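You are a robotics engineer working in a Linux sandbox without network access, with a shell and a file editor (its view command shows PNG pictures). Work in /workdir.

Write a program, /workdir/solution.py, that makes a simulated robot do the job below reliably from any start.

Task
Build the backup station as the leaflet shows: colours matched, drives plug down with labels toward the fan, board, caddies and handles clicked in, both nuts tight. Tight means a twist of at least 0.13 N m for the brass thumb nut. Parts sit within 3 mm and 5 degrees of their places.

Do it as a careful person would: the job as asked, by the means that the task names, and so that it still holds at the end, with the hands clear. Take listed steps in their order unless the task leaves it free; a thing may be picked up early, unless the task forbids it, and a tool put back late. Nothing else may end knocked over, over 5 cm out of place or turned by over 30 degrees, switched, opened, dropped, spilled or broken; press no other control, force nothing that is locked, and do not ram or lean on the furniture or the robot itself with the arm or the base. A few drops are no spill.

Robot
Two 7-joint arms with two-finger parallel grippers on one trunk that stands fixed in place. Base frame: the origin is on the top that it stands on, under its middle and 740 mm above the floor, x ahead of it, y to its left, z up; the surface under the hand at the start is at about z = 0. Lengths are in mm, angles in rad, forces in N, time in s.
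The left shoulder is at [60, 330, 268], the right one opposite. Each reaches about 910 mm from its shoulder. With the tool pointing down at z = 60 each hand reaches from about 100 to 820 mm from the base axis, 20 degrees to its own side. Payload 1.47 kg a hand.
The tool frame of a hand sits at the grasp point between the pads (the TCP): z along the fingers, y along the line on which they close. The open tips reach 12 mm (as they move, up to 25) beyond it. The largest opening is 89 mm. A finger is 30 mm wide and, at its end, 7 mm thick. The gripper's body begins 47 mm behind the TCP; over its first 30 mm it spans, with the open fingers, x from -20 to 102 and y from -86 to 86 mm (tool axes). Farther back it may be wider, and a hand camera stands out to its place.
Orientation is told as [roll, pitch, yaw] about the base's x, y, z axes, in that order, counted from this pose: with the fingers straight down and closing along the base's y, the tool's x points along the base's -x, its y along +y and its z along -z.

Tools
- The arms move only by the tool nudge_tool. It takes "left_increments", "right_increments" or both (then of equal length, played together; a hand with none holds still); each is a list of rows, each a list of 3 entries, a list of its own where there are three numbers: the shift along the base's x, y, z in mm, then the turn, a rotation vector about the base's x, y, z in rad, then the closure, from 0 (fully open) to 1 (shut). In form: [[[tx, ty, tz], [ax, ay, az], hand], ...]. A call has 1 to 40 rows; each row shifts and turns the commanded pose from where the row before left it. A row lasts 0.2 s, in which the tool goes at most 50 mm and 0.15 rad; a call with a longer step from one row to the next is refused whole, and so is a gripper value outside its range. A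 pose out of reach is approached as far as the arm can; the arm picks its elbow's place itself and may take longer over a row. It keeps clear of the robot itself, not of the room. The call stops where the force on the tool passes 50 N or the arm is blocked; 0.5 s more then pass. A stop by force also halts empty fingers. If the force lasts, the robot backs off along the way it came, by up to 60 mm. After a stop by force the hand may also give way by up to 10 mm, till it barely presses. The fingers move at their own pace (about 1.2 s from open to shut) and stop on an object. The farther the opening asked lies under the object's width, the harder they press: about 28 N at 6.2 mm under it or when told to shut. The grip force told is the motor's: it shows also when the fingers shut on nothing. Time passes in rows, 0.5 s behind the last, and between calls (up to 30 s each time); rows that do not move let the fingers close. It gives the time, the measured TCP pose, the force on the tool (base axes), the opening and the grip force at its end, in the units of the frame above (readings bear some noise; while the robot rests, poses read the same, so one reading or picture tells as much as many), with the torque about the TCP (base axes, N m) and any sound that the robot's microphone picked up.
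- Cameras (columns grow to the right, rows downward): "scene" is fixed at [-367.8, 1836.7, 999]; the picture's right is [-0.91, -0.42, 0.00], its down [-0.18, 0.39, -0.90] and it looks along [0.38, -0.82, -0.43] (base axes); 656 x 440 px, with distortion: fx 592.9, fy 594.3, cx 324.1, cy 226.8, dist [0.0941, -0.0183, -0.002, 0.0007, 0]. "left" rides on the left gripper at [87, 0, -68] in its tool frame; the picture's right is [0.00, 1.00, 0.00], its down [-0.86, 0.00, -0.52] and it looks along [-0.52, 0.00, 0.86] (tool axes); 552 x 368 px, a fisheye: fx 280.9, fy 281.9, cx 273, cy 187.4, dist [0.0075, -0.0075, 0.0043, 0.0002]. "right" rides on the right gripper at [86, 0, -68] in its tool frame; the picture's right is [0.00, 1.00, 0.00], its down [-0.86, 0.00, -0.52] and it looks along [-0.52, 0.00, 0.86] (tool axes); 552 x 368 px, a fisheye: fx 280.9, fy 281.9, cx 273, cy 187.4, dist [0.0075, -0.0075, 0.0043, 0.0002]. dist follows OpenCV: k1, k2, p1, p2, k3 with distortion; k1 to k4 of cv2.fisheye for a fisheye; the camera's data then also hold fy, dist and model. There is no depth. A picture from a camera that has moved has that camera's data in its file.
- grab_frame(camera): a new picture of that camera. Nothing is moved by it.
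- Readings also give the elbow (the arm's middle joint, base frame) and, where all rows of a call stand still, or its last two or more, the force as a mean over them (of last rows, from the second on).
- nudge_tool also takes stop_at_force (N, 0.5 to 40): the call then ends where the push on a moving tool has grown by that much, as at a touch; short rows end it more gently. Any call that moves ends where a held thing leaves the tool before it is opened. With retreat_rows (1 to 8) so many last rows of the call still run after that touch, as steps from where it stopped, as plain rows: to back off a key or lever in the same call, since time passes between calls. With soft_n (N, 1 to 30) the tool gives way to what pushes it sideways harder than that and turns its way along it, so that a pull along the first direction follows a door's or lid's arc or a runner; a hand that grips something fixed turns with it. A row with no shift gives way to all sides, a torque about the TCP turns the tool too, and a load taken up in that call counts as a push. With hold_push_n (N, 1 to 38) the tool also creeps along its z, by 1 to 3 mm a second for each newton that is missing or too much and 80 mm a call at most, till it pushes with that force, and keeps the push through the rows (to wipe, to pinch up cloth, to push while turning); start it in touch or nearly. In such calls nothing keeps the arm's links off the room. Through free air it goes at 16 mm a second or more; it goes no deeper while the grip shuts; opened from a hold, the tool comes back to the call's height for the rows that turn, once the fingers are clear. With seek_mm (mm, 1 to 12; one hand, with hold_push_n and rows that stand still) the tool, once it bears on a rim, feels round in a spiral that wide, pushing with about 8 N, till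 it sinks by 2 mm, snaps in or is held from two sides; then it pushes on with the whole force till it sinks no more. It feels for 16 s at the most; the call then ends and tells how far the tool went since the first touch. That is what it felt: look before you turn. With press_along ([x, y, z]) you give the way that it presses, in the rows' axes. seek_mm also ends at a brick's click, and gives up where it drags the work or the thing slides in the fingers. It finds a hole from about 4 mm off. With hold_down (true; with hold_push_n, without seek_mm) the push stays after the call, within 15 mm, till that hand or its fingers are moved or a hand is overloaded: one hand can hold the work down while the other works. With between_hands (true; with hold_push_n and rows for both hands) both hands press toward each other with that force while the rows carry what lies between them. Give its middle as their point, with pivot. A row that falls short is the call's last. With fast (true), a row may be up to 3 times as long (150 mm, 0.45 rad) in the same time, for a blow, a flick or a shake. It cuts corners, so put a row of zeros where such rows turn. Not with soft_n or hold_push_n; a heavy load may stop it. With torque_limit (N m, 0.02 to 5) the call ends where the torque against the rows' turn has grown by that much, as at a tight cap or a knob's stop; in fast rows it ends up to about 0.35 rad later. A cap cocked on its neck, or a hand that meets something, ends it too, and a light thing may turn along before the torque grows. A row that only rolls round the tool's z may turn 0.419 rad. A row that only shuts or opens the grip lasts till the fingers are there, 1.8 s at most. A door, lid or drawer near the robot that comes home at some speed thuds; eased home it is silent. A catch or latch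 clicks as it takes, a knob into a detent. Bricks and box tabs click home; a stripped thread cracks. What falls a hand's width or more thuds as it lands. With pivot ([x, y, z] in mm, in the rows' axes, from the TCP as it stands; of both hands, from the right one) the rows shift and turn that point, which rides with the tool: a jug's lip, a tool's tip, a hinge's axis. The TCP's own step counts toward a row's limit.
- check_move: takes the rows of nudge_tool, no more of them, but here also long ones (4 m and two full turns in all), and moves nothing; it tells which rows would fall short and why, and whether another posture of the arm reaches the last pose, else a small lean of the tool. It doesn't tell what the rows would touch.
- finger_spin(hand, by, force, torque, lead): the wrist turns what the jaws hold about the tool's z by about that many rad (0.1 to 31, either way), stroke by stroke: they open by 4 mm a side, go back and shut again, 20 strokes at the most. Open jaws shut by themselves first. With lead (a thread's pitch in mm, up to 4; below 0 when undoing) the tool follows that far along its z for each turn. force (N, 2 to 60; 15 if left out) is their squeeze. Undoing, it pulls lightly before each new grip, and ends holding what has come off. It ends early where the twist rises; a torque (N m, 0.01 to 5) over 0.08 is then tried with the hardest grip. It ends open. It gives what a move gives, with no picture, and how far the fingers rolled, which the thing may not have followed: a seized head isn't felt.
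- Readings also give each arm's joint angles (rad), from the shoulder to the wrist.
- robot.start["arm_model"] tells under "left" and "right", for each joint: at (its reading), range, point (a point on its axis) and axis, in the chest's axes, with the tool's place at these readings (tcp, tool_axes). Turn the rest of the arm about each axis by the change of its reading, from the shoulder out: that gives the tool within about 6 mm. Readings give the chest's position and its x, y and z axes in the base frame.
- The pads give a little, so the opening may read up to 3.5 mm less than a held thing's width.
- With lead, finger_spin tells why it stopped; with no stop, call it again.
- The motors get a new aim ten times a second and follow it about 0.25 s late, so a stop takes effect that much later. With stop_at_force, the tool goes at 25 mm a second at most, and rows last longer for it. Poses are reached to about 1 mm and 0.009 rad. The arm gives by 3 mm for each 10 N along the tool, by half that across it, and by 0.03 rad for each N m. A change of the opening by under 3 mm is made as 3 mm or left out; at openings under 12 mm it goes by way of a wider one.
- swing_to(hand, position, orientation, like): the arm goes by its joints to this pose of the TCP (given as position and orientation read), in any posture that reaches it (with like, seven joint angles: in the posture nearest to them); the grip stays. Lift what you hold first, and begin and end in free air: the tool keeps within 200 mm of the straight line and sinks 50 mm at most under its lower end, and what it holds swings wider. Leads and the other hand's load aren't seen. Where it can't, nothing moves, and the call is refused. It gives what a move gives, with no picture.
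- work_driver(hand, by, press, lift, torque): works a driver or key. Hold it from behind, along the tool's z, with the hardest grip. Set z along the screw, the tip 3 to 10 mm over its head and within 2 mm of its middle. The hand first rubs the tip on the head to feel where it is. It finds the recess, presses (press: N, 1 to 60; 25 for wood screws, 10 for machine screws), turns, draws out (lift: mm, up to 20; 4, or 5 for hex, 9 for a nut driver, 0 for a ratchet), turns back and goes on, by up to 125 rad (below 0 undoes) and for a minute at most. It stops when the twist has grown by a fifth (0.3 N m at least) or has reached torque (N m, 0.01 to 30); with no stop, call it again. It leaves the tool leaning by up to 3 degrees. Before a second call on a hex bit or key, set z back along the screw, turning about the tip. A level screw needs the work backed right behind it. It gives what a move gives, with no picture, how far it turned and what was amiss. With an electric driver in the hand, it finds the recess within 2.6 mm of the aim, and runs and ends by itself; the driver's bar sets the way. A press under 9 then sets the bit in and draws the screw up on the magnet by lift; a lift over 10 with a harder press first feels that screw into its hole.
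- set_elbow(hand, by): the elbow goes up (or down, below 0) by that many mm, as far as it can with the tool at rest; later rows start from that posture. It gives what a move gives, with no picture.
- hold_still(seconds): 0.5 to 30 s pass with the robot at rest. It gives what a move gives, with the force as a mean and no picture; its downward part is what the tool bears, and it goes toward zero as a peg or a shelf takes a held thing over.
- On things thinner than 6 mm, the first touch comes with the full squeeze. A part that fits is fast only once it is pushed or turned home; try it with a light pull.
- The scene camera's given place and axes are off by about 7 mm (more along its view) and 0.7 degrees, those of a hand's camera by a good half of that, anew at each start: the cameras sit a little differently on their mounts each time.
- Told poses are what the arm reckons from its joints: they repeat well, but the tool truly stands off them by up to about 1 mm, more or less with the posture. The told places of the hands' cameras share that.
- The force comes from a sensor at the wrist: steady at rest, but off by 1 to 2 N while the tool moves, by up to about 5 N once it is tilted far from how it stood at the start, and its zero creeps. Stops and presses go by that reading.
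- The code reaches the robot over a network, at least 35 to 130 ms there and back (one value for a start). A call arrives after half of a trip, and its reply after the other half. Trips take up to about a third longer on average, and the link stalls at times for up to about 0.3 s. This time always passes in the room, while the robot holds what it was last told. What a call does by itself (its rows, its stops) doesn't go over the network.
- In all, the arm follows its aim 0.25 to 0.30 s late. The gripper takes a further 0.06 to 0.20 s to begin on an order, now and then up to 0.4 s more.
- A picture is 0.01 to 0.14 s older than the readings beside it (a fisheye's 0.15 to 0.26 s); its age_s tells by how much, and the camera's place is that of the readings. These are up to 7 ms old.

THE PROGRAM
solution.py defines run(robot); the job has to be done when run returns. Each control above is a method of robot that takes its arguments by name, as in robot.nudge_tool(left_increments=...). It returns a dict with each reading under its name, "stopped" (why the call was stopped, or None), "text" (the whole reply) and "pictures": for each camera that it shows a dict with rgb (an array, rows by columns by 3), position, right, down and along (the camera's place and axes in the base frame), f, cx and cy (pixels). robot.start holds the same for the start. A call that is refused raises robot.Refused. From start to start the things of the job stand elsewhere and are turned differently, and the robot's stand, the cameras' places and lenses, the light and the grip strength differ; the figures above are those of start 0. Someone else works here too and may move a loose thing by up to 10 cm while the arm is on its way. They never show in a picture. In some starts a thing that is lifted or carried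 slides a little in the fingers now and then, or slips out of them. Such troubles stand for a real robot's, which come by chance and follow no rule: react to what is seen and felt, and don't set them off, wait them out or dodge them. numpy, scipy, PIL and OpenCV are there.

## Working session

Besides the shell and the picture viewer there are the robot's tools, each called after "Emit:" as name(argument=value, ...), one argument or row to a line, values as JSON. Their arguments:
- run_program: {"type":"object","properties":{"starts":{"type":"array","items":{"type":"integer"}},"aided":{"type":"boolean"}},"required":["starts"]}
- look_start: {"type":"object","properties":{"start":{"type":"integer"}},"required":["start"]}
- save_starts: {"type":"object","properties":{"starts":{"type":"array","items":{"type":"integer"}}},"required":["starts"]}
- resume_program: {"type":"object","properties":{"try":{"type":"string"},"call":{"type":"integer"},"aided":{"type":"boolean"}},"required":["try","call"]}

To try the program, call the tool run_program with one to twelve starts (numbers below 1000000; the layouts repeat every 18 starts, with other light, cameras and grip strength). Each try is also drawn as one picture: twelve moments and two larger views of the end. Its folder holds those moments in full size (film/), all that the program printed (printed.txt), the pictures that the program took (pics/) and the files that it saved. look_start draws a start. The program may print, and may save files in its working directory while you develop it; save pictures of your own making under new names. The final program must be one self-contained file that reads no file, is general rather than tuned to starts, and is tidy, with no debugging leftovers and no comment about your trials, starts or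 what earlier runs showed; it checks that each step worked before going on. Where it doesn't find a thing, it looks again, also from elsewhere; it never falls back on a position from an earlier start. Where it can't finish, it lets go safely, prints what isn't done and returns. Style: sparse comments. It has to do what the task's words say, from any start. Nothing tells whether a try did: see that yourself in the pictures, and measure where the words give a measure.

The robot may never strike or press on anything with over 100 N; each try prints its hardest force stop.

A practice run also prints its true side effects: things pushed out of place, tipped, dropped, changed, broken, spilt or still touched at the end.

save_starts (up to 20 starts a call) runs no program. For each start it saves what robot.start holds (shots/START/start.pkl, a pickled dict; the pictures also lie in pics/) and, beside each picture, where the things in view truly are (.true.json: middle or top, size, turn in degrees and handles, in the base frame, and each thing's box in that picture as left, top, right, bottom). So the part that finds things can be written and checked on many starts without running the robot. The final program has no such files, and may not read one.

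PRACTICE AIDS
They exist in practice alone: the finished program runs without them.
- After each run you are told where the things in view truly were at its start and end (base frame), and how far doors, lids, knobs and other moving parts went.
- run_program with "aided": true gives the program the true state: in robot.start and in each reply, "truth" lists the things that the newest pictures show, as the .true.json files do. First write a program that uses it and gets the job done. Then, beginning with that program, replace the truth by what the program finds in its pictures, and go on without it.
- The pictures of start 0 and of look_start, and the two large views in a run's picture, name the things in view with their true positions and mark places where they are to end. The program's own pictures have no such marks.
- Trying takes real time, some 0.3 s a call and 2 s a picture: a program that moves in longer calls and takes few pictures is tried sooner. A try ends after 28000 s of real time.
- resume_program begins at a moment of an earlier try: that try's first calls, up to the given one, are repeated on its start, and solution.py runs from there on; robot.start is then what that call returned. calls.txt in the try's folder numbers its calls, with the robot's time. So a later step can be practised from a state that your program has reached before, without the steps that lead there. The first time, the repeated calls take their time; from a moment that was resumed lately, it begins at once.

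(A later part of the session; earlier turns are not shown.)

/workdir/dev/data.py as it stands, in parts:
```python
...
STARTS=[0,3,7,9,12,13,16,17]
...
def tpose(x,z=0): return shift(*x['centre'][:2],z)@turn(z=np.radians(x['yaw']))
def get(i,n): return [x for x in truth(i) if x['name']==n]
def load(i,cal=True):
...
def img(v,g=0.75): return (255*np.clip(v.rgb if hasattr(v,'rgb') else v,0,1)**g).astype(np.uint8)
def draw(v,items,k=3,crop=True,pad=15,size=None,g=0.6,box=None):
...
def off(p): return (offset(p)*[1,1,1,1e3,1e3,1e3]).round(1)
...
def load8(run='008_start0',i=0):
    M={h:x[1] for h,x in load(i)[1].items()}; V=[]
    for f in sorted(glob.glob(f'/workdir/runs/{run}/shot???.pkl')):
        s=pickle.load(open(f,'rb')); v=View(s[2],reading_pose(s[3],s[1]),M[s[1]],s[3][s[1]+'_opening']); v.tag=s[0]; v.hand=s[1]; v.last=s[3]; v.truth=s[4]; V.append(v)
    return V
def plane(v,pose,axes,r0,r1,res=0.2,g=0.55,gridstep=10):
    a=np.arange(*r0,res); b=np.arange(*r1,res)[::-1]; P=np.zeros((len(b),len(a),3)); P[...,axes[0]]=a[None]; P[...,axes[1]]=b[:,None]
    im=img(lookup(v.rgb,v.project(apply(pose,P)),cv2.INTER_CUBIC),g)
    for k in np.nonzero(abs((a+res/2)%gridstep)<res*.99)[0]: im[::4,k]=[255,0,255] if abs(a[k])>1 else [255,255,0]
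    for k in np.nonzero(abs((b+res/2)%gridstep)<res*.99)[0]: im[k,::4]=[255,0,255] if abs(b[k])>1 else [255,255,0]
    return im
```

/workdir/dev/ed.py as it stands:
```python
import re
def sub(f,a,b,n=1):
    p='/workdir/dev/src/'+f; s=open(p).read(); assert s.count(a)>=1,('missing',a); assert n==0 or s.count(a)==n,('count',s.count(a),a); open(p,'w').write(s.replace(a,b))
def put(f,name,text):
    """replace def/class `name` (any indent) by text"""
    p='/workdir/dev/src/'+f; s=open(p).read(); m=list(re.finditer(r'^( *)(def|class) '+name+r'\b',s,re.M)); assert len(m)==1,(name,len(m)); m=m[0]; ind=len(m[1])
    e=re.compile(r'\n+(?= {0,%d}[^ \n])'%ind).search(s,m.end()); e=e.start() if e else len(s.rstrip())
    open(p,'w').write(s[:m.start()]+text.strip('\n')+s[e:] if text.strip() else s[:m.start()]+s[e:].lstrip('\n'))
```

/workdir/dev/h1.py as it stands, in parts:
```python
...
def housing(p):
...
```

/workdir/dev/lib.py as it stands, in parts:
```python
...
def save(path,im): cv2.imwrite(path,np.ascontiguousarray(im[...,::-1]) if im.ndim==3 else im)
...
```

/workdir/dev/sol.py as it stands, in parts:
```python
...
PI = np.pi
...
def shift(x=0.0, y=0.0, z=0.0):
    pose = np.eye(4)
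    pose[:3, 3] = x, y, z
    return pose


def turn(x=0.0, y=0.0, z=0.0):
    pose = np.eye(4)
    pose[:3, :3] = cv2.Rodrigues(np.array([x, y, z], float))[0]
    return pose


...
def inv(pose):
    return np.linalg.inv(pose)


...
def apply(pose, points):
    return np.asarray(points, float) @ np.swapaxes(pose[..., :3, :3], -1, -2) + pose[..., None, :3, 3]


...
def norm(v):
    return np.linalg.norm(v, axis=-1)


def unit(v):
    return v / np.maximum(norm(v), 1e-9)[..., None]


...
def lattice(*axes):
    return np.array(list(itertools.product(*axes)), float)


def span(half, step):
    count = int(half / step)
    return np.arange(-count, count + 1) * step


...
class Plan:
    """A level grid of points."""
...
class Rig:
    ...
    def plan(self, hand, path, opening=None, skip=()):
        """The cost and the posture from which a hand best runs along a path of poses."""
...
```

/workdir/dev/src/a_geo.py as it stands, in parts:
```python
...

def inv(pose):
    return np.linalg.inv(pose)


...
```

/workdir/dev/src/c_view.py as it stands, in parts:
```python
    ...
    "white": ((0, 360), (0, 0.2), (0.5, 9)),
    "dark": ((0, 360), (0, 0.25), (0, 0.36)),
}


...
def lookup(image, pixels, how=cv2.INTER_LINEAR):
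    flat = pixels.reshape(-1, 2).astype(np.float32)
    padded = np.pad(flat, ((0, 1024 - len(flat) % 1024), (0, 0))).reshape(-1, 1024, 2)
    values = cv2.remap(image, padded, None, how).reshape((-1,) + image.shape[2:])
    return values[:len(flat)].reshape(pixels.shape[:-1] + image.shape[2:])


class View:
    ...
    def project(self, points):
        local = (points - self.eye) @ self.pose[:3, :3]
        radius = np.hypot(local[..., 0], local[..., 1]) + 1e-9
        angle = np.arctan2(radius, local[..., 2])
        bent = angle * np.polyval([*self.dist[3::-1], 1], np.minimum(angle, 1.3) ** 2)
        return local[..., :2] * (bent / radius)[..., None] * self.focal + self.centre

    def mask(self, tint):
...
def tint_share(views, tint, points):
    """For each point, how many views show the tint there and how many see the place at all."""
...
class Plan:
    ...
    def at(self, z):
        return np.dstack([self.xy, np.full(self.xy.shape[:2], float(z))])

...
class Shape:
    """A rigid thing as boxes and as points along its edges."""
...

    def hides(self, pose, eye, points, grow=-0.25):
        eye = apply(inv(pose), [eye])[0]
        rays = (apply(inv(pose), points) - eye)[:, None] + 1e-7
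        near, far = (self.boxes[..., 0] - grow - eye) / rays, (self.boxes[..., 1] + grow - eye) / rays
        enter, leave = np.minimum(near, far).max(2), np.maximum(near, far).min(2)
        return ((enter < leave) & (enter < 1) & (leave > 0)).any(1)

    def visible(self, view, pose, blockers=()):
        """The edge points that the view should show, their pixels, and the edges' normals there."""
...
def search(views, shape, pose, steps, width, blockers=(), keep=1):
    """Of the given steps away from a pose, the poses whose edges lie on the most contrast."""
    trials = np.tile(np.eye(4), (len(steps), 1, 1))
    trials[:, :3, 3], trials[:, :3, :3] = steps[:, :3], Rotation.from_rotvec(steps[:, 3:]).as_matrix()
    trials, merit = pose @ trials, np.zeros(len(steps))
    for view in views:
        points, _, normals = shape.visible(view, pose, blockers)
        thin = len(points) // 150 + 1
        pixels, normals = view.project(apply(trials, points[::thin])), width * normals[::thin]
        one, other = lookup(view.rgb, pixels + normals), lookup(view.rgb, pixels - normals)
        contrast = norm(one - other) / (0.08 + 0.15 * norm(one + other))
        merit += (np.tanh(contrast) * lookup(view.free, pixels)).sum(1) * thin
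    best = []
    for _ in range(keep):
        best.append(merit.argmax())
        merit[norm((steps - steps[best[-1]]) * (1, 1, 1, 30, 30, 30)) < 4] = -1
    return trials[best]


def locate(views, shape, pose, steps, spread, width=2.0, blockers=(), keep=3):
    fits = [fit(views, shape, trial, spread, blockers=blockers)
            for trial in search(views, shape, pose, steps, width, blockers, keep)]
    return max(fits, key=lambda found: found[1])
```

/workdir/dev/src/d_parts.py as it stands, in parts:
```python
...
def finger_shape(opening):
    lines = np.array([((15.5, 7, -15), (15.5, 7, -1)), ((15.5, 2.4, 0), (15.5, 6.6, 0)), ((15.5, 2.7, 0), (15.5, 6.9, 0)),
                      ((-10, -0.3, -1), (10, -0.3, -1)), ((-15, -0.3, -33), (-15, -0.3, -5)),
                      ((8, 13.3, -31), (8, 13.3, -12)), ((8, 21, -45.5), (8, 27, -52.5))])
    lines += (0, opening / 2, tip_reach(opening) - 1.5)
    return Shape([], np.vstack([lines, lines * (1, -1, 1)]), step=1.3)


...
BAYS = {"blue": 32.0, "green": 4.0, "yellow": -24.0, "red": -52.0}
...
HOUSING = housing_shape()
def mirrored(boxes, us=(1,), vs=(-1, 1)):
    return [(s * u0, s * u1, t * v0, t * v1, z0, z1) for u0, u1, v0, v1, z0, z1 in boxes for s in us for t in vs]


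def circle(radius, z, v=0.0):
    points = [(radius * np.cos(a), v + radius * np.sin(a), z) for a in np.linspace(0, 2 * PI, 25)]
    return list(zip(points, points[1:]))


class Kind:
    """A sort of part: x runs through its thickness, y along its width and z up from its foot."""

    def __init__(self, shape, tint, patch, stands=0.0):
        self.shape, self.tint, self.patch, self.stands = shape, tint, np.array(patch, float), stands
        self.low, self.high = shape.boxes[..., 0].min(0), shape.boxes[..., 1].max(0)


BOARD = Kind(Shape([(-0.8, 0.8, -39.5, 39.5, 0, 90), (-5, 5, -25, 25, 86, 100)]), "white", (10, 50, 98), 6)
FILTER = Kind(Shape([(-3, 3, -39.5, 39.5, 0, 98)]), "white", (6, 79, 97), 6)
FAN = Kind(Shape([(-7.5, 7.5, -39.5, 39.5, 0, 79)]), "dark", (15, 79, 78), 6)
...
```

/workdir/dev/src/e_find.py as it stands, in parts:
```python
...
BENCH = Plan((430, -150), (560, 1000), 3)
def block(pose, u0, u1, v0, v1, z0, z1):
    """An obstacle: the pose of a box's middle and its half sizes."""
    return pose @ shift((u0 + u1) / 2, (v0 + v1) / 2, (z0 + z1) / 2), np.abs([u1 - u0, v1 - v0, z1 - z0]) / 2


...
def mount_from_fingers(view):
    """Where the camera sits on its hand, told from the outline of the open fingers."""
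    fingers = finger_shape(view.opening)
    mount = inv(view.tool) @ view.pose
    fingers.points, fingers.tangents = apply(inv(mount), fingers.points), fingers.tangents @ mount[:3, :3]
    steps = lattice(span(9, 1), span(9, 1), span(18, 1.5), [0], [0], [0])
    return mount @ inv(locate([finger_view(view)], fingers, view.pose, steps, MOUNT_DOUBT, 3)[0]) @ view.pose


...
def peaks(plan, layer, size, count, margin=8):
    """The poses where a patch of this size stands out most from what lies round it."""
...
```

View /tmp/a.png

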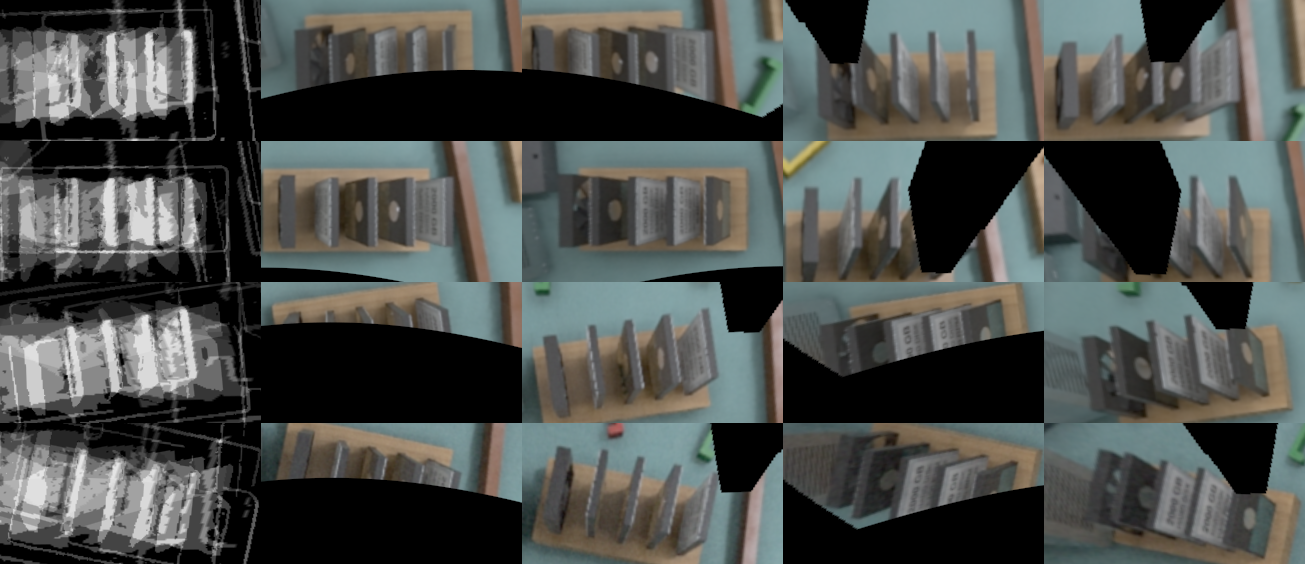

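```bash
cd /workdir/dev; cat > e.py <<'E'
from ed import *
sub('c_view.py','''    "dark": ((0, 360), (0, 0.25), (0, 0.36)),
''','''    "dark": ((0, 360), (0, 0.25), (0, 0.36)),
    "dim": ((0, 360), (0, 1), (0, 0.2)),
''')
put('d_parts.py','Kind','''
class Kind:
    """A sort of part: x runs through its thickness, y along its width and z up from its foot.

    patch is the size and height of the area that shows its tint from above; rests are the ways that it may lie."""

    def __init__(self, shape, tint, patch, rests=(np.eye(4),)):
        self.shape, self.tint, self.patch, self.rests = shape, tint, np.array(patch, float), rests
        self.low, self.high = shape.boxes[..., 0].min(0), shape.boxes[..., 1].max(0)
''')
s=open('src/d_parts.py').read(); s=s[:s.index('BOARD = Kind')]
s+='''RACKED = (shift(z=6),)
HANDLE_RESTS = [shift(z=height) @ turn(y=k * PI / 2) @ shift(z=-10) for k, height in enumerate((10, 7.5, 10, 7.5))]
BOARD = Kind(Shape([(-0.8, 0.8, -39.5, 39.5, 0, 90), (-5, 5, -25, 25, 86, 100)]), "white", (10, 50, 104), RACKED)
FILTER = Kind(Shape([(-3, 3, -39.5, 39.5, 0, 98)]), "white", (6, 79, 103), RACKED)
FAN = Kind(Shape([(-7.5, 7.5, -39.5, 39.5, 0, 79)]), "dark", (15, 79, 84), RACKED)
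DRIVE = Kind(Shape([(-5, 5, -35, 35, 0, 100)]), "dark", (10, 70, 105), RACKED)
CADDY_SHAPE = Shape(mirrored([(-7.5, 7.5, 35.5, 39.5, 0, 92)]) + mirrored(
    [(5.5, 7.5, 29.5, 39.5, 0, 92), (5.5, 7.5, -1, 39.5, 68, 80), (5.5, 7.5, -1, 39.5, 0, 4)], (-1, 1)))
HANDLE_SHAPE = Shape([(-7.5, 7.5, -39.5, 39.5, 13, 20)] + mirrored([(-7.5, 7.5, 29.5, 39.5, 0, 20)]), step=1.5)
CADDIES = {colour: Kind(CADDY_SHAPE, colour, (15, 79, 84), RACKED) for colour in BAYS}
HANDLES = {colour: Kind(HANDLE_SHAPE, colour, (15, 79, 12), HANDLE_RESTS) for colour in BAYS}
LID = Kind(Shape([(-45, 45, -112, 112, 0, 25), (-7, 7, -35, 35, 25, 42)], step=4), "dark", (90, 224, 22))
NUT = Kind(Shape([(-6.5, 6.5, -6.5, 6.5, 0, 10)], circle(9.5, 10) + circle(9.5, 0)), "brass", (16, 16, 8))
CASE = Kind(HOUSING, "dim", (80, 190, 95), (turn(z=PI / 2), turn(z=-PI / 2)))
'''
open('src/d_parts.py','w').write(s)
open('src/e_find.py','a').write('''

def settle(views, kind, spot, doubt=6.0, rests=None):
    """The pose in which a thing near a spot on the bench best matches the views, and how well it does."""
    best, sway = (spot, 0.0), doubt / kind.patch[1] * (kind.patch[1] > kind.patch[0])
    steps = lattice(span(doubt, 1.5), span(doubt, 1.5), [0], [0], [0], np.unique(np.linspace(-2, 2, 9) * sway))
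    for rest in kind.rests if rests is None else rests:
        pose, share = locate(views, kind.shape.moved(rest), spot, steps, (3, 3, 0.2, 0.002, 0.002, sway + 1e-4), keep=2)
        best = max(best, (pose @ rest, share), key=lambda found: found[1])
    return best


def sightings(views, kind, plan=BENCH, count=8):
    """The poses where the views show a thing of this kind, the likeliest first."""
    hits, seen = tint_share(views, kind.tint, plan.at(kind.patch[2]))
    found = []
    for spot, contrast in peaks(plan, hits / np.maximum(seen, min(len(views), 1.7)), kind.patch[:2], count):
        top = apply(spot, [(0, 0, kind.patch[2])])
        near = sorted((view for view in views if lookup(view.free, view.project(top))[0] > 0.5),
                      key=lambda view: norm(view.eye - top[0]))
        if contrast > 0.2 and near:
            pose, share = settle(near[:3], kind, spot, 6 + kind.patch[0] / 12)
            found.append((share * contrast ** 0.5, pose, share, contrast))
    return sorted(found, key=lambda sighting: -sighting[0])
''')
sub('c_view.py','''    def hides(''','''    def moved(self, pose):
        """The same shape after a shift and quarter turns."""
        other = copy.copy(self)
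        other.points, other.tangents = apply(pose, self.points), self.tangents @ pose[:3, :3].T
        other.boxes = np.sort(np.swapaxes(apply(pose, np.swapaxes(self.boxes, 1, 2)), 1, 2))
        return other

    def hides(''')
sub('e_find.py','''    fingers = finger_shape(view.opening)
    mount = inv(view.tool) @ view.pose
    fingers.points, fingers.tangents = apply(inv(mount), fingers.points), fingers.tangents @ mount[:3, :3]
''','''    mount = inv(view.tool) @ view.pose
    fingers = finger_shape(view.opening).moved(inv(mount))
''')
E
./py e.py; ./mk; cat > s1.py <<'E'
from data import *
import sys
K={'backup station housing':CASE,'dust filter':FILTER,'case fan':FAN,'backup drive':DRIVE,'station lid':LID,'board':BOARD,'nut':NUT}
for c in BAYS: K[c+' caddy']=CADDIES[c]; K[c+' caddy handle']=HANDLES[c]
VV={i:[v for v in load(i,False)[0] if v.tag in('survey',)] for i in STARTS}
for n,k in K.items():
    if sys.argv[1:] and not any(a in n for a in sys.argv[1:]): continue
    t0=time.time(); s=''
    for i in STARTS:
        S=sightings(VV[i],k); s+=' |'
        for m,p,sh,co in S[:5 if n in('nut','backup drive') else 2]:
            d=min([norm(apply(p,[(k.low+k.high)/2])[0,:2]-t['centre'][:2]) for t in get(i,n)]+[99])
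            s+=' %.0f%s'%(m*100,'*%.0f'%d if d<20 else '')
            if n in('nut',): s+='(%d,%d)'%(*p[:2,3],)
    print(n,'%.1fs'%((time.time()-t0)/8),s)
E
./py s1.py
```

```text
backup station housing 3.2s  | 68*1 21 | 62*3 16 | 62*2 13 | 64*2 17 | 67*2 14 | 80*1 16 | 65*2 21 | 67*3 19
dust filter 0.8s  | 58*2 28 | 36 33*1 | 55*2 23 | 56*1 21 | 56*2 36 | 62*2 38 | 60*2 30 | 65*3 44
case fan 0.9s  | 35*3 30 | 39*3 27 | 43*3 42 | 48*2 35 | 43*1 28 | 50*1 35 | 44*2 33 | 32*3 25
backup drive 0.8s  | 40*3 40*7 39*2 33 33*3 | 41*3 34*2 22 18 17 | 38*0 34*3 30*1 28*7 19 | 45*3 41*1 41*9 39*0 23 | 34*1 33 32*1 25 23 | 44*1 32 26 25 21 | 39*5 34*3 33*4 29 21 | 32*2 29*2 26 24*6 18
station lid 2.2s  | 49*1 43 | 36*4 22 | 39*3 38 | 58*1 29 | 49*2 38 | 66*1 35 | 59*4 27 | 51*4 31
board 0.8s  | 63 32 | 43 30 | 52 24 | 53 34 | 58 23 | 64 36 | 64 31 | 60 40
nut 0.3s  | 43(683,705) 43(535,747) 37(279,378) 34(385,821) 32(328,336) | 41(432,835) 39(350,-184) 37(169,239) 33(355,826) 31(353,786) | 40(414,641) 37(350,773) 32(341,706) 31(503,722) 29(640,640) | 42(539,700) 39(549,752) 38(390,806) 37(546,728) 35(353,157) | 78(259,-133) 68(440,-445) 37(131,746) 36(239,182) 36(280,807) | 81(624,-627) 74(330,-570) 52(284,770) 52(399,711) 42(235,60) | 71(451,-201) 67(462,-537) 42(553,284) 37(598,233) 36(459,588) | 64(340,-592) 41(427,663) 38(309,655) 37(499,576) 34(421,606)
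blue caddy 1.2s  | 43*2 15 | 31*3 18 | 37*2 15 | 30*2 19 | 41*1 23 | 42*1 20 | 48*2 13 | 36*3 19
blue caddy handle 2.1s  | 51*2 8 | 62*4 21 | 58*2 7*12 | 58*2 19 | 54*1 23 | 68*1 19 | 57*3 10 | 40*4 22
green caddy 1.4s  | 34*2 11 | 32*4 10 | 30*2 12 | 36*1 16 | 42*1 16 | 39*1 17 | 42*2 11 | 33*4 17
green caddy handle 2.1s  | 40*2 10 | 39*3 12 | 54*2 12 | 55*2 18 | 45*1 17 | 62*1 20 | 48*3 17 | 30*4 23
yellow caddy 1.5s  | 43*1 20 | 34*4 20*8 | 38*3 21 | 31*1 24 | 39*3 23 | 41*1 25 | 44*2 21 | 36*3 20
yellow caddy handle 2.5s  | 47*3 43 | 57*4 44 | 66*2 50 | 72*2 47 | 57*1 45 | 63*1 52 | 55*4 45 | 41 39
red caddy 1.1s  | 35*2 14 | 29*3 17 | 26*6 17 | 33*1 18 | 41*2 21 | 43*0 21 | 41*2 17 | 36*4 23
red caddy handle 1.0s  | 44*2 17 | 60*3 14 | 50*3 | 63*2 23 | 57*2 16 | 65*1 15 | 40*3 | 49*3
```

```bash
cd /workdir/dev; cat > e.py <<'E'
from ed import *
put('e_find.py','peaks','''
def peaks(plan, layer, ground, size, count, margin=8):
    """The poses where a patch of this size stands out most in a layer, with its ground showing round it."""
    grid = Plan((0, 0), [norm(size) / 2 + margin] * 2, plan.step).xy
    best, turned = np.full(layer.shape, -1.0), np.zeros(layer.shape)
    for angle in np.arange(0, PI, 8 / size[1]) if size[1] > size[0] else [0]:
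        out = (abs(grid @ turn(z=angle)[:2, :2]) - size / 2).max(-1)
        inner, outer = np.clip(0.5 - out / plan.step, 0, 1), (out > 1.5) & (out < margin + 1.5)
        inner, outer = inner / inner.sum(), outer / outer.sum()
        score = cv2.filter2D(layer, -1, inner - 0.8 * outer) * np.minimum(1.4 * cv2.filter2D(ground, -1, outer), 1)
        turned[score > best], best = angle, np.maximum(score, best)
    found = []
    for _ in range(count):
        at = np.unravel_index(best.argmax(), best.shape)
        found.append((shift(*plan.xy[at]) @ turn(z=turned[at]), best[at]))
        best[(abs((plan.xy - plan.xy[at]) @ found[-1][0][:2, :2]) < (0.7 * size + 8)).all(-1)] = -1
    return found
''')
sub('e_find.py','''    found = []
    for spot, contrast in peaks(plan, hits / np.maximum(seen, min(len(views), 1.7)), kind.patch[:2], count):
''','''    tint, height = ("wood", RACK_TOP) if kind.rests is RACKED else ("table", 0)
    ground = np.minimum(tint_share(views, tint, plan.at(height))[0], 1)
    found = []
    for spot, contrast in peaks(plan, hits / np.maximum(seen, min(len(views), 1.7)), ground, kind.patch[:2], count):
''')
sub('d_parts.py','RACKED = ','RACK_TOP = 26.0\nRACKED = ')
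E
./py e.py; ./mk; sed -i 's/load(i,False)/load(i)/; s/5 if n in(.nut.,.backup drive.) else 2/{"nut":3,"backup drive":5}.get(n,2)/' s1.py; ./py s1.py
```

```text
backup station housing 3.1s  | 73*1 17 | 71*0 13 | 75*0 11 | 64*1 13 | 78*1 14 | 80*1 17 | 68*1 17 | 72*1 19
dust filter 0.8s  | 45*1 34 | 45*1 21 | 50*1 21 | 54*0 25 | 67*0 29 | 48*1 29 | 43*1 29 | 67*1 30
case fan 1.1s  | 47*1 32 | 34*1 29 | 46*0 29 | 45*2 33 | 40*1 32 | 53*1 34 | 39*1 31 | 32*2 30
backup drive 1.0s  | 36*1 35*3 33*1 26 21 | 44*0 28*1 27*1 23 16 | 34*1 32*2 31*0 31*1 21 | 31*2 31*2 29*2 24 21 | 34 32*1 25*1 24 24 | 39*1 38*1 36*0 33*1 26 | 32*3 32*4 26*1 22 21 | 33*2 28*4 27*1 26*1 18
station lid 2.6s  | 62*1 35 | 54*1 22 | 51*1 26 | 67*1 27 | 60*1 35 | 64*1 35 | 59*2 27 | 56*1 33
board 0.8s  | 60 31 | 54 23 | 50 21 | 46 27 | 39 22 | 53 25 | 58 22 | 38 23
nut 0.4s  | 76(269,-229) 72(347,-166) 38(332,333) | 56(348,-184) 52(710,-148) 41(437,836) | 73(208,-291) 39(549,656) 33(479,628) | 59(243,142) 42(538,673) 40(293,139) | 81(442,-447) 78(262,-134) 41(192,235) | 69(330,-571) 69(624,-629) 47(403,777) | 74(462,-538) 67(451,-203) 43(552,281) | 73(208,-683) 69(338,-592) 37(256,-29)
blue caddy 1.3s  | 46*1 16 | 32*1 20 | 36*1 15 | 39*1 18 | 40*1 22 | 40*1 20 | 46*1 15 | 38*1 18
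blue caddy handle 1.7s  | 58*1 10 | 66*0 16 | 60*1 7 | 49*1 8 | 61*1 16 | 65*1 14 | 63*2 11 | 58*2 9
green caddy 1.0s  | 41*1 10 | 34*0 12 | 31*1 13 | 36*1 9 | 40*0 15 | 36*1 16 | 41*1 17 | 32*2 17
green caddy handle 1.9s  | 44*1 8 | 48*1 15 | 63*1 15 | 46*2 14 | 57*1 10 | 58*1 21 | 46*4 15 | 35*1 8
yellow caddy 1.2s  | 43*1 14 | 37*1 18 | 36*1 14 | 33*1 15 | 38*1 18 | 38*0 20 | 43*1 12 | 35*2 20
yellow caddy handle 1.6s  | 51*1 12*17 | 63*1 9 | 76*0 9 | 54*1 11 | 61*0 11 | 65*1 12 | 56*1 13 | 47*1 10
red caddy 1.3s  | 37*1 16 | 30*2 17 | 28*3 13*11 | 35*1 17 | 38*1 19 | 39*3 22 | 42*1 16 | 37*3 23
red caddy handle 1.1s  | 48*1 13 | 60*1 12 | 64*1 9 | 47*0 | 65*2 11 | 63*1 13 | 42*1 | 58*0
```

```bash
cd /workdir/dev; cat > e.py <<'E'
from ed import *
put('e_find.py','sightings','''
def sightings(views, kind, plan=BENCH, count=8):
    """Merit and pose of each place where the views show a thing of this kind, the likeliest first."""
    hits, seen = tint_share(views, kind.tint, plan.at(kind.patch[2]))
    if kind.rests is RACKED:
        ground = tint_share(views, "wood", plan.at(RACK_TOP))[0]
    else:
        ground = tint_share(views, "table", plan.at(0))[0]
        seen = 0.3 * seen + 0.7 * (hits + tint_share(views, "table", plan.at(kind.patch[2]))[0])
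    found = []
    for spot, contrast in peaks(plan, hits / np.maximum(seen, 1), np.minimum(ground, 1), kind.patch[:2], count):
        top = apply(spot, [(0, 0, kind.patch[2])])
        points = apply(spot, lattice(span(kind.patch[0] / 2, 3), span(kind.patch[1] / 2, 3), kind.patch[2:]))
        near = sorted((view for view in views if lookup(view.mask(kind.tint), view.project(points)).mean() > 0.35),
                      key=lambda view: norm(view.eye - top[0]))
        if contrast > 0.15 and near:
            pose, share = settle(near[:3], kind, spot, 6 + kind.patch[0] / 12)
            found.append((share * contrast ** 0.5, pose, share, contrast))
    return sorted(found, key=lambda sighting: -sighting[0])


def find_leaflet(views, housing):
    """The leaning white sheet nearest to the housing, as an obstacle."""
    lean = turn(y=PI / 6)
    sheet = apply(lean, lattice([0], span(196, 49), (8, 30, 100, 200, 285)))
    border = apply(lean, np.vstack([lattice([0], (-225, 225), span(140, 35) + 150), lattice([0], span(196, 28), (-10, 320))]))

    def merit(poses):
        white, seen = tint_share(views, "white", apply(poses, sheet))
        table = tint_share(views, "table", apply(poses, np.vstack([sheet, border])))[0]
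        return white.mean(1) - 3 * table[:, :len(sheet)].mean(1) + table[:, len(sheet):].mean(1)

    pose = shift(*housing[:2, 3]) @ shift(x=150)
    for scale in (1, 0.25, 0.06):
        poses = pose @ twists(scale * lattice(span(150, 25), span(200, 40), [0], [0], [0], span(0.7, 0.14)))
        pose = poses[merit(poses).argmax()]
    return {"leaflet": block(pose @ lean, -4, 170, -216, 216, -100, 306)} if merit(pose[None])[0] > 1 else {}, pose, merit(pose[None])[0]
''')
sub('a_geo.py','''def inv(''','''def twists(steps):
    poses = np.tile(np.eye(4), (len(steps), 1, 1))
    poses[:, :3, 3], poses[:, :3, :3] = steps[:, :3], Rotation.from_rotvec(steps[:, 3:]).as_matrix()
    return poses


def inv(''')
sub('c_view.py','''    trials = np.tile(np.eye(4), (len(steps), 1, 1))
    trials[:, :3, 3], trials[:, :3, :3] = steps[:, :3], Rotation.from_rotvec(steps[:, 3:]).as_matrix()
    trials, merit = pose @ trials, np.zeros(len(steps))
''','''    trials, merit = pose @ twists(steps), np.zeros(len(steps))
''')
E
./py e.py; ./mk; ./py s1.py nut lid housing "red caddy h"; cat > t.py <<'E'
from data import *
ims=[]
L=Shape([],[(apply(turn(y=PI/6),[a])[0],apply(turn(y=PI/6),[b])[0]) for a,b in [((0,-210,0),(0,210,0)),((0,-210,297),(0,210,297)),((0,-210,0),(0,-210,297)),((0,210,0),(0,210,297))]],step=6)
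for i in STARTS:
    V=[v for v in load(i)[0] if v.tag in('survey',)]; H=tpose(get(i,'backup station housing')[0]); t0=time.time()
    _,p,m=find_leaflet(V,H); print(i,off(inv(H)@p),m,time.time()-t0)
    v=max(V,key=lambda v:len(L.visible(v,p)[0])); ims.append(draw(v,[(L,p)],k=1,crop=False,size=380))
save('/tmp/a.png',grid(ims,4))
E
./py t.py
```

```text
backup station housing 3.6s  | 65*1 19 | 73*0 16 | 77*0 16 | 65*1 15 | 72*1 19 | 83*1 17 | 68*1 17 | 76*1 25
station lid 2.5s  | 64*1 42 | 56*1 28 | 56*1 34 | 68*1 32 | 62*1 36 | 66*1 30 | 61*1 30 | 60*1 34
nut 0.5s  | 83(269,-229) 76(347,-166) 38(279,376) | 73(711,-148) 60(348,-184) 41(437,836) | 79(208,-291) 60(503,-347) 40(549,656) | 65(679,-327) 56(243,142) 43(538,673) | 85(442,-447) 83(262,-134) 41(289,723) | 72(330,-571) 72(624,-629) 47(403,777) | 77(462,-538) 75(451,-203) 43(552,281) | 80(208,-683) 74(338,-592) 37(256,-29)
red caddy handle 1.3s  | 53*1 | 67*1 15 | 68*1 13 | 53*0 19 | 72*2 30 | 68*1 29 | 47*1 26 | 64*0 27
0 [   3.3  110.4    0.     0.     0.  1569. ] 2.629598 0.20136499404907227
3 [  11.6  147.1    0.     0.     0.  1379.1] 3.2189045 0.22694158554077148
7 [ -23.6   97.9    0.     0.     0.  1430.7] 3.2372193 0.2051713466644287
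9 [  -24.1  -109.8     0.     -0.     -0.  -1869.3] 2.199361 0.19533395767211914
12 [ -22.   123.5    0.     0.     0.  1484. ] 2.8331895 0.19938182830810547
13 [  10.7  145.9    0.     0.     0.  1281.9] 1.9631293 0.29293036460876465
16 [   9.3  101.     0.     0.     0.  1517.4] 2.6409698 0.24808001518249512
17 [  -12.2   -96.5     0.      0.      0.  -1561.6] 2.6828003 0.3230311870574951
```

View /tmp/a.png

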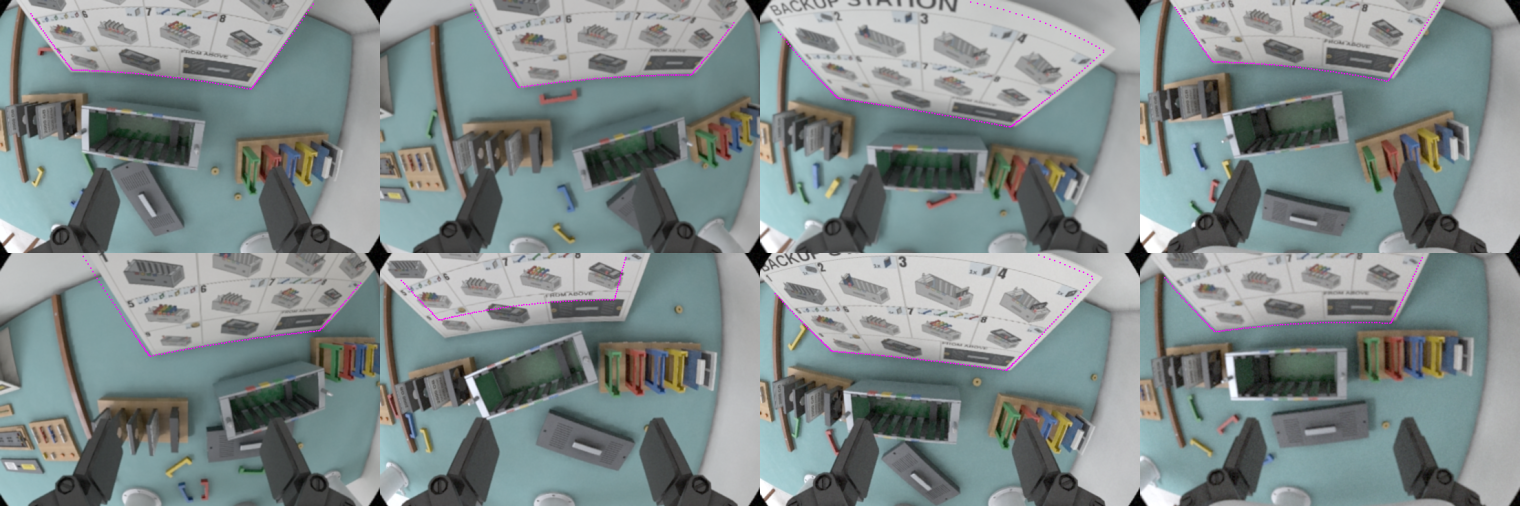

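```bash
cd /workdir/dev; cat > e.py <<'E'
from ed import *
sub('e_find.py','(8, 30, 100, 200, 285)','(8, 60, 130, 220, 305)')
sub('e_find.py','lattice([0], (-225, 225), span(140, 35) + 150), lattice([0], span(196, 28), (-10, 320))','lattice([0], (-232, 232), span(140, 35) + 160), lattice([0], span(196, 28), (-25, -8, 338))')
sub('e_find.py','(1, 0.25, 0.06)','(1, 0.5, 0.25, 0.1, 0.04)')
sub('e_find.py','-216, 216, -100, 306','-221, 221, -100, 328')
E
./py e.py; ./mk; ./py t.py
```

```text
0 [  15.3  110.2    0.     0.     0.  1591.4] 3.0432167 0.4345729351043701
3 [  14.5  147.4    0.     0.     0.  1379.1] 3.2164497 0.431779146194458
7 [  -7.9   95.8    0.     0.     0.  1436.3] 3.5770833 0.39188075065612793
9 [  -41.1  -105.1     0.     -0.     -0.  -1838.5] 2.8231802 0.4244570732116699
12 [ -22.4  123.4    0.     0.     0.  1489.6] 3.0421815 0.41255807876586914
13 [  25.1   92.5    0.     0.     0.  1288.9] 3.156839 0.5015718936920166
16 [  22.9  100.7    0.     0.     0.  1521.6] 3.0244544 0.4281032085418701
17 [  -29.8   -96.3     0.      0.      0.  -1558.8] 2.7141027 0.4929828643798828
```

```bash
cd /workdir/dev; cat > t.py <<'E'
from data import *
ims=[]
AL=[(i,v) for i in STARTS for v in load(i)[0]]
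for n,k in (('case fan',FAN),('dust filter',FILTER),('green caddy',CADDIES['red'])):
    for s in (1,-1):
        def q(iv):
            i,v=iv; P=tpose(get(i,n)[0],6); e=apply(inv(P),[v.eye])[0]-(0,0,50); c=apply(P,[(0,0,50)])
            if lookup(v.free,v.project(c))[0]<.9 or e[0]*s<0: return 0
            cosv=abs(unit(e)[0]); open_=(s>0)!=(n=='green caddy')
            return cosv/norm(e)**2*(1 if open_ or abs(e[0]/e[2])<.55 else .1)
        for i,v in sorted(AL,key=q)[::-1][:2]:
            P=tpose(get(i,n)[0],6); ims.append(plane(v,P@shift(x=s*k.high[0]),(1,2),(-48,48),(10,105),.4,.45,1000))
W=load8(); ims+=[cv2.resize(img(W[k],.45)[60:340,136:416],(240,238)) for k in (21,23,7,9)]
save('/tmp/a.png',grid(ims,4))
E
./py t.py
```

```text
(no output)
```

View /tmp/a.png

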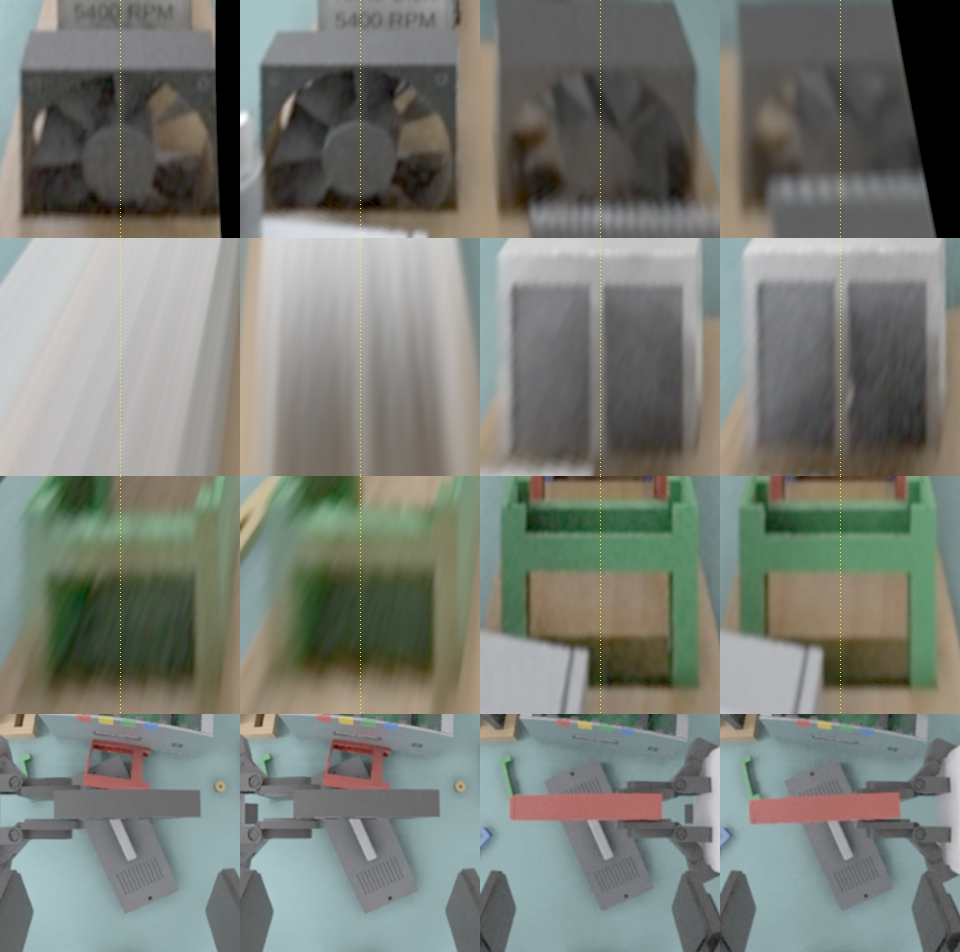

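```bash
cd /workdir/dev; cat > t.py <<'E'
from data import *
ims=[]
for i in STARTS:
    V=[v for v in load(i)[0] if v.tag in('survey','cal')]
    P=sightings([v for v in V if v.tag=='survey'],BOARD,count=3)[0][1]
    if P[1,0]>0: P=P@turn(z=PI)
    for s in (1,-1):
        def q(v):
            e=apply(inv(P),[v.eye])[0]-(0,0,70); c=apply(P,[(0,0,70)])
            if lookup(v.free,v.project(c))[0]<.9 or e[0]*s<0: return 0
            return abs(unit(e)[0])/norm(e)**2*(1 if abs(e[0]/e[2])<.8 else .05)
        v=max(V,key=q); ims.append(plane(v,P,(1,2),(-48,48),(20,105),.6,.55,20))
    o=''
    for t in get(i,'backup drive'):
        P=tpose(t,6); o+=' | %d:'%t['yaw']
        for s in (1,-1):
            pts=apply(P,lattice([5*s],span(26,4),range(70,94,4))); L=[]
            for v in V:
                e=apply(inv(P),[v.eye])[0]-(5*s,0,80); px=v.project(pts)
                if lookup(v.free,px).min()>.9 and .15<e[0]*s/e[2]<1: L.append((np.median(lookup(v.hsv,px)[:,2])*100).round())
            o+=' '+','.join('%d'%x for x in L)+(' /' if s>0 else '')
    print(i,o)
save('/tmp/a.png',grid(ims,8))
E
./py t.py
```

```text
0  | -94: 25 / 12 | 86: 29 / 14 | 86: 28 / 13 | -94: 31 / 5
3  | -88: 24,25 /  | 92:  / 9 | 92: 36 /  | -88: 26 / 12
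7  | -104: 26 / 10 | 76: 29 / 21,11 | 76: 26 / 7 | -104: 33 / 6
9  | -88: 24 / 11 | 92: 29 / 13 | 92: 26 / 13,5 | -88: 28 / 4
12  | -90: 24 / 16,19 | 90: 27,34 / 10 | 90: 24 / 11,7 | -90: 25,25 / 5
13  | -82: 27 /  | 98: 28 / 16 | 98: 25 / 5,15 | -82: 28 / 6
16  | -102: 26 /  | 78: 29 /  | 78: 26,27 / 6 | -102: 29,31 / 4,5
17  | -91: 26 / 10 | 89: 26 / 18 | 89: 22 / 6 | -91: 29 / 5
```

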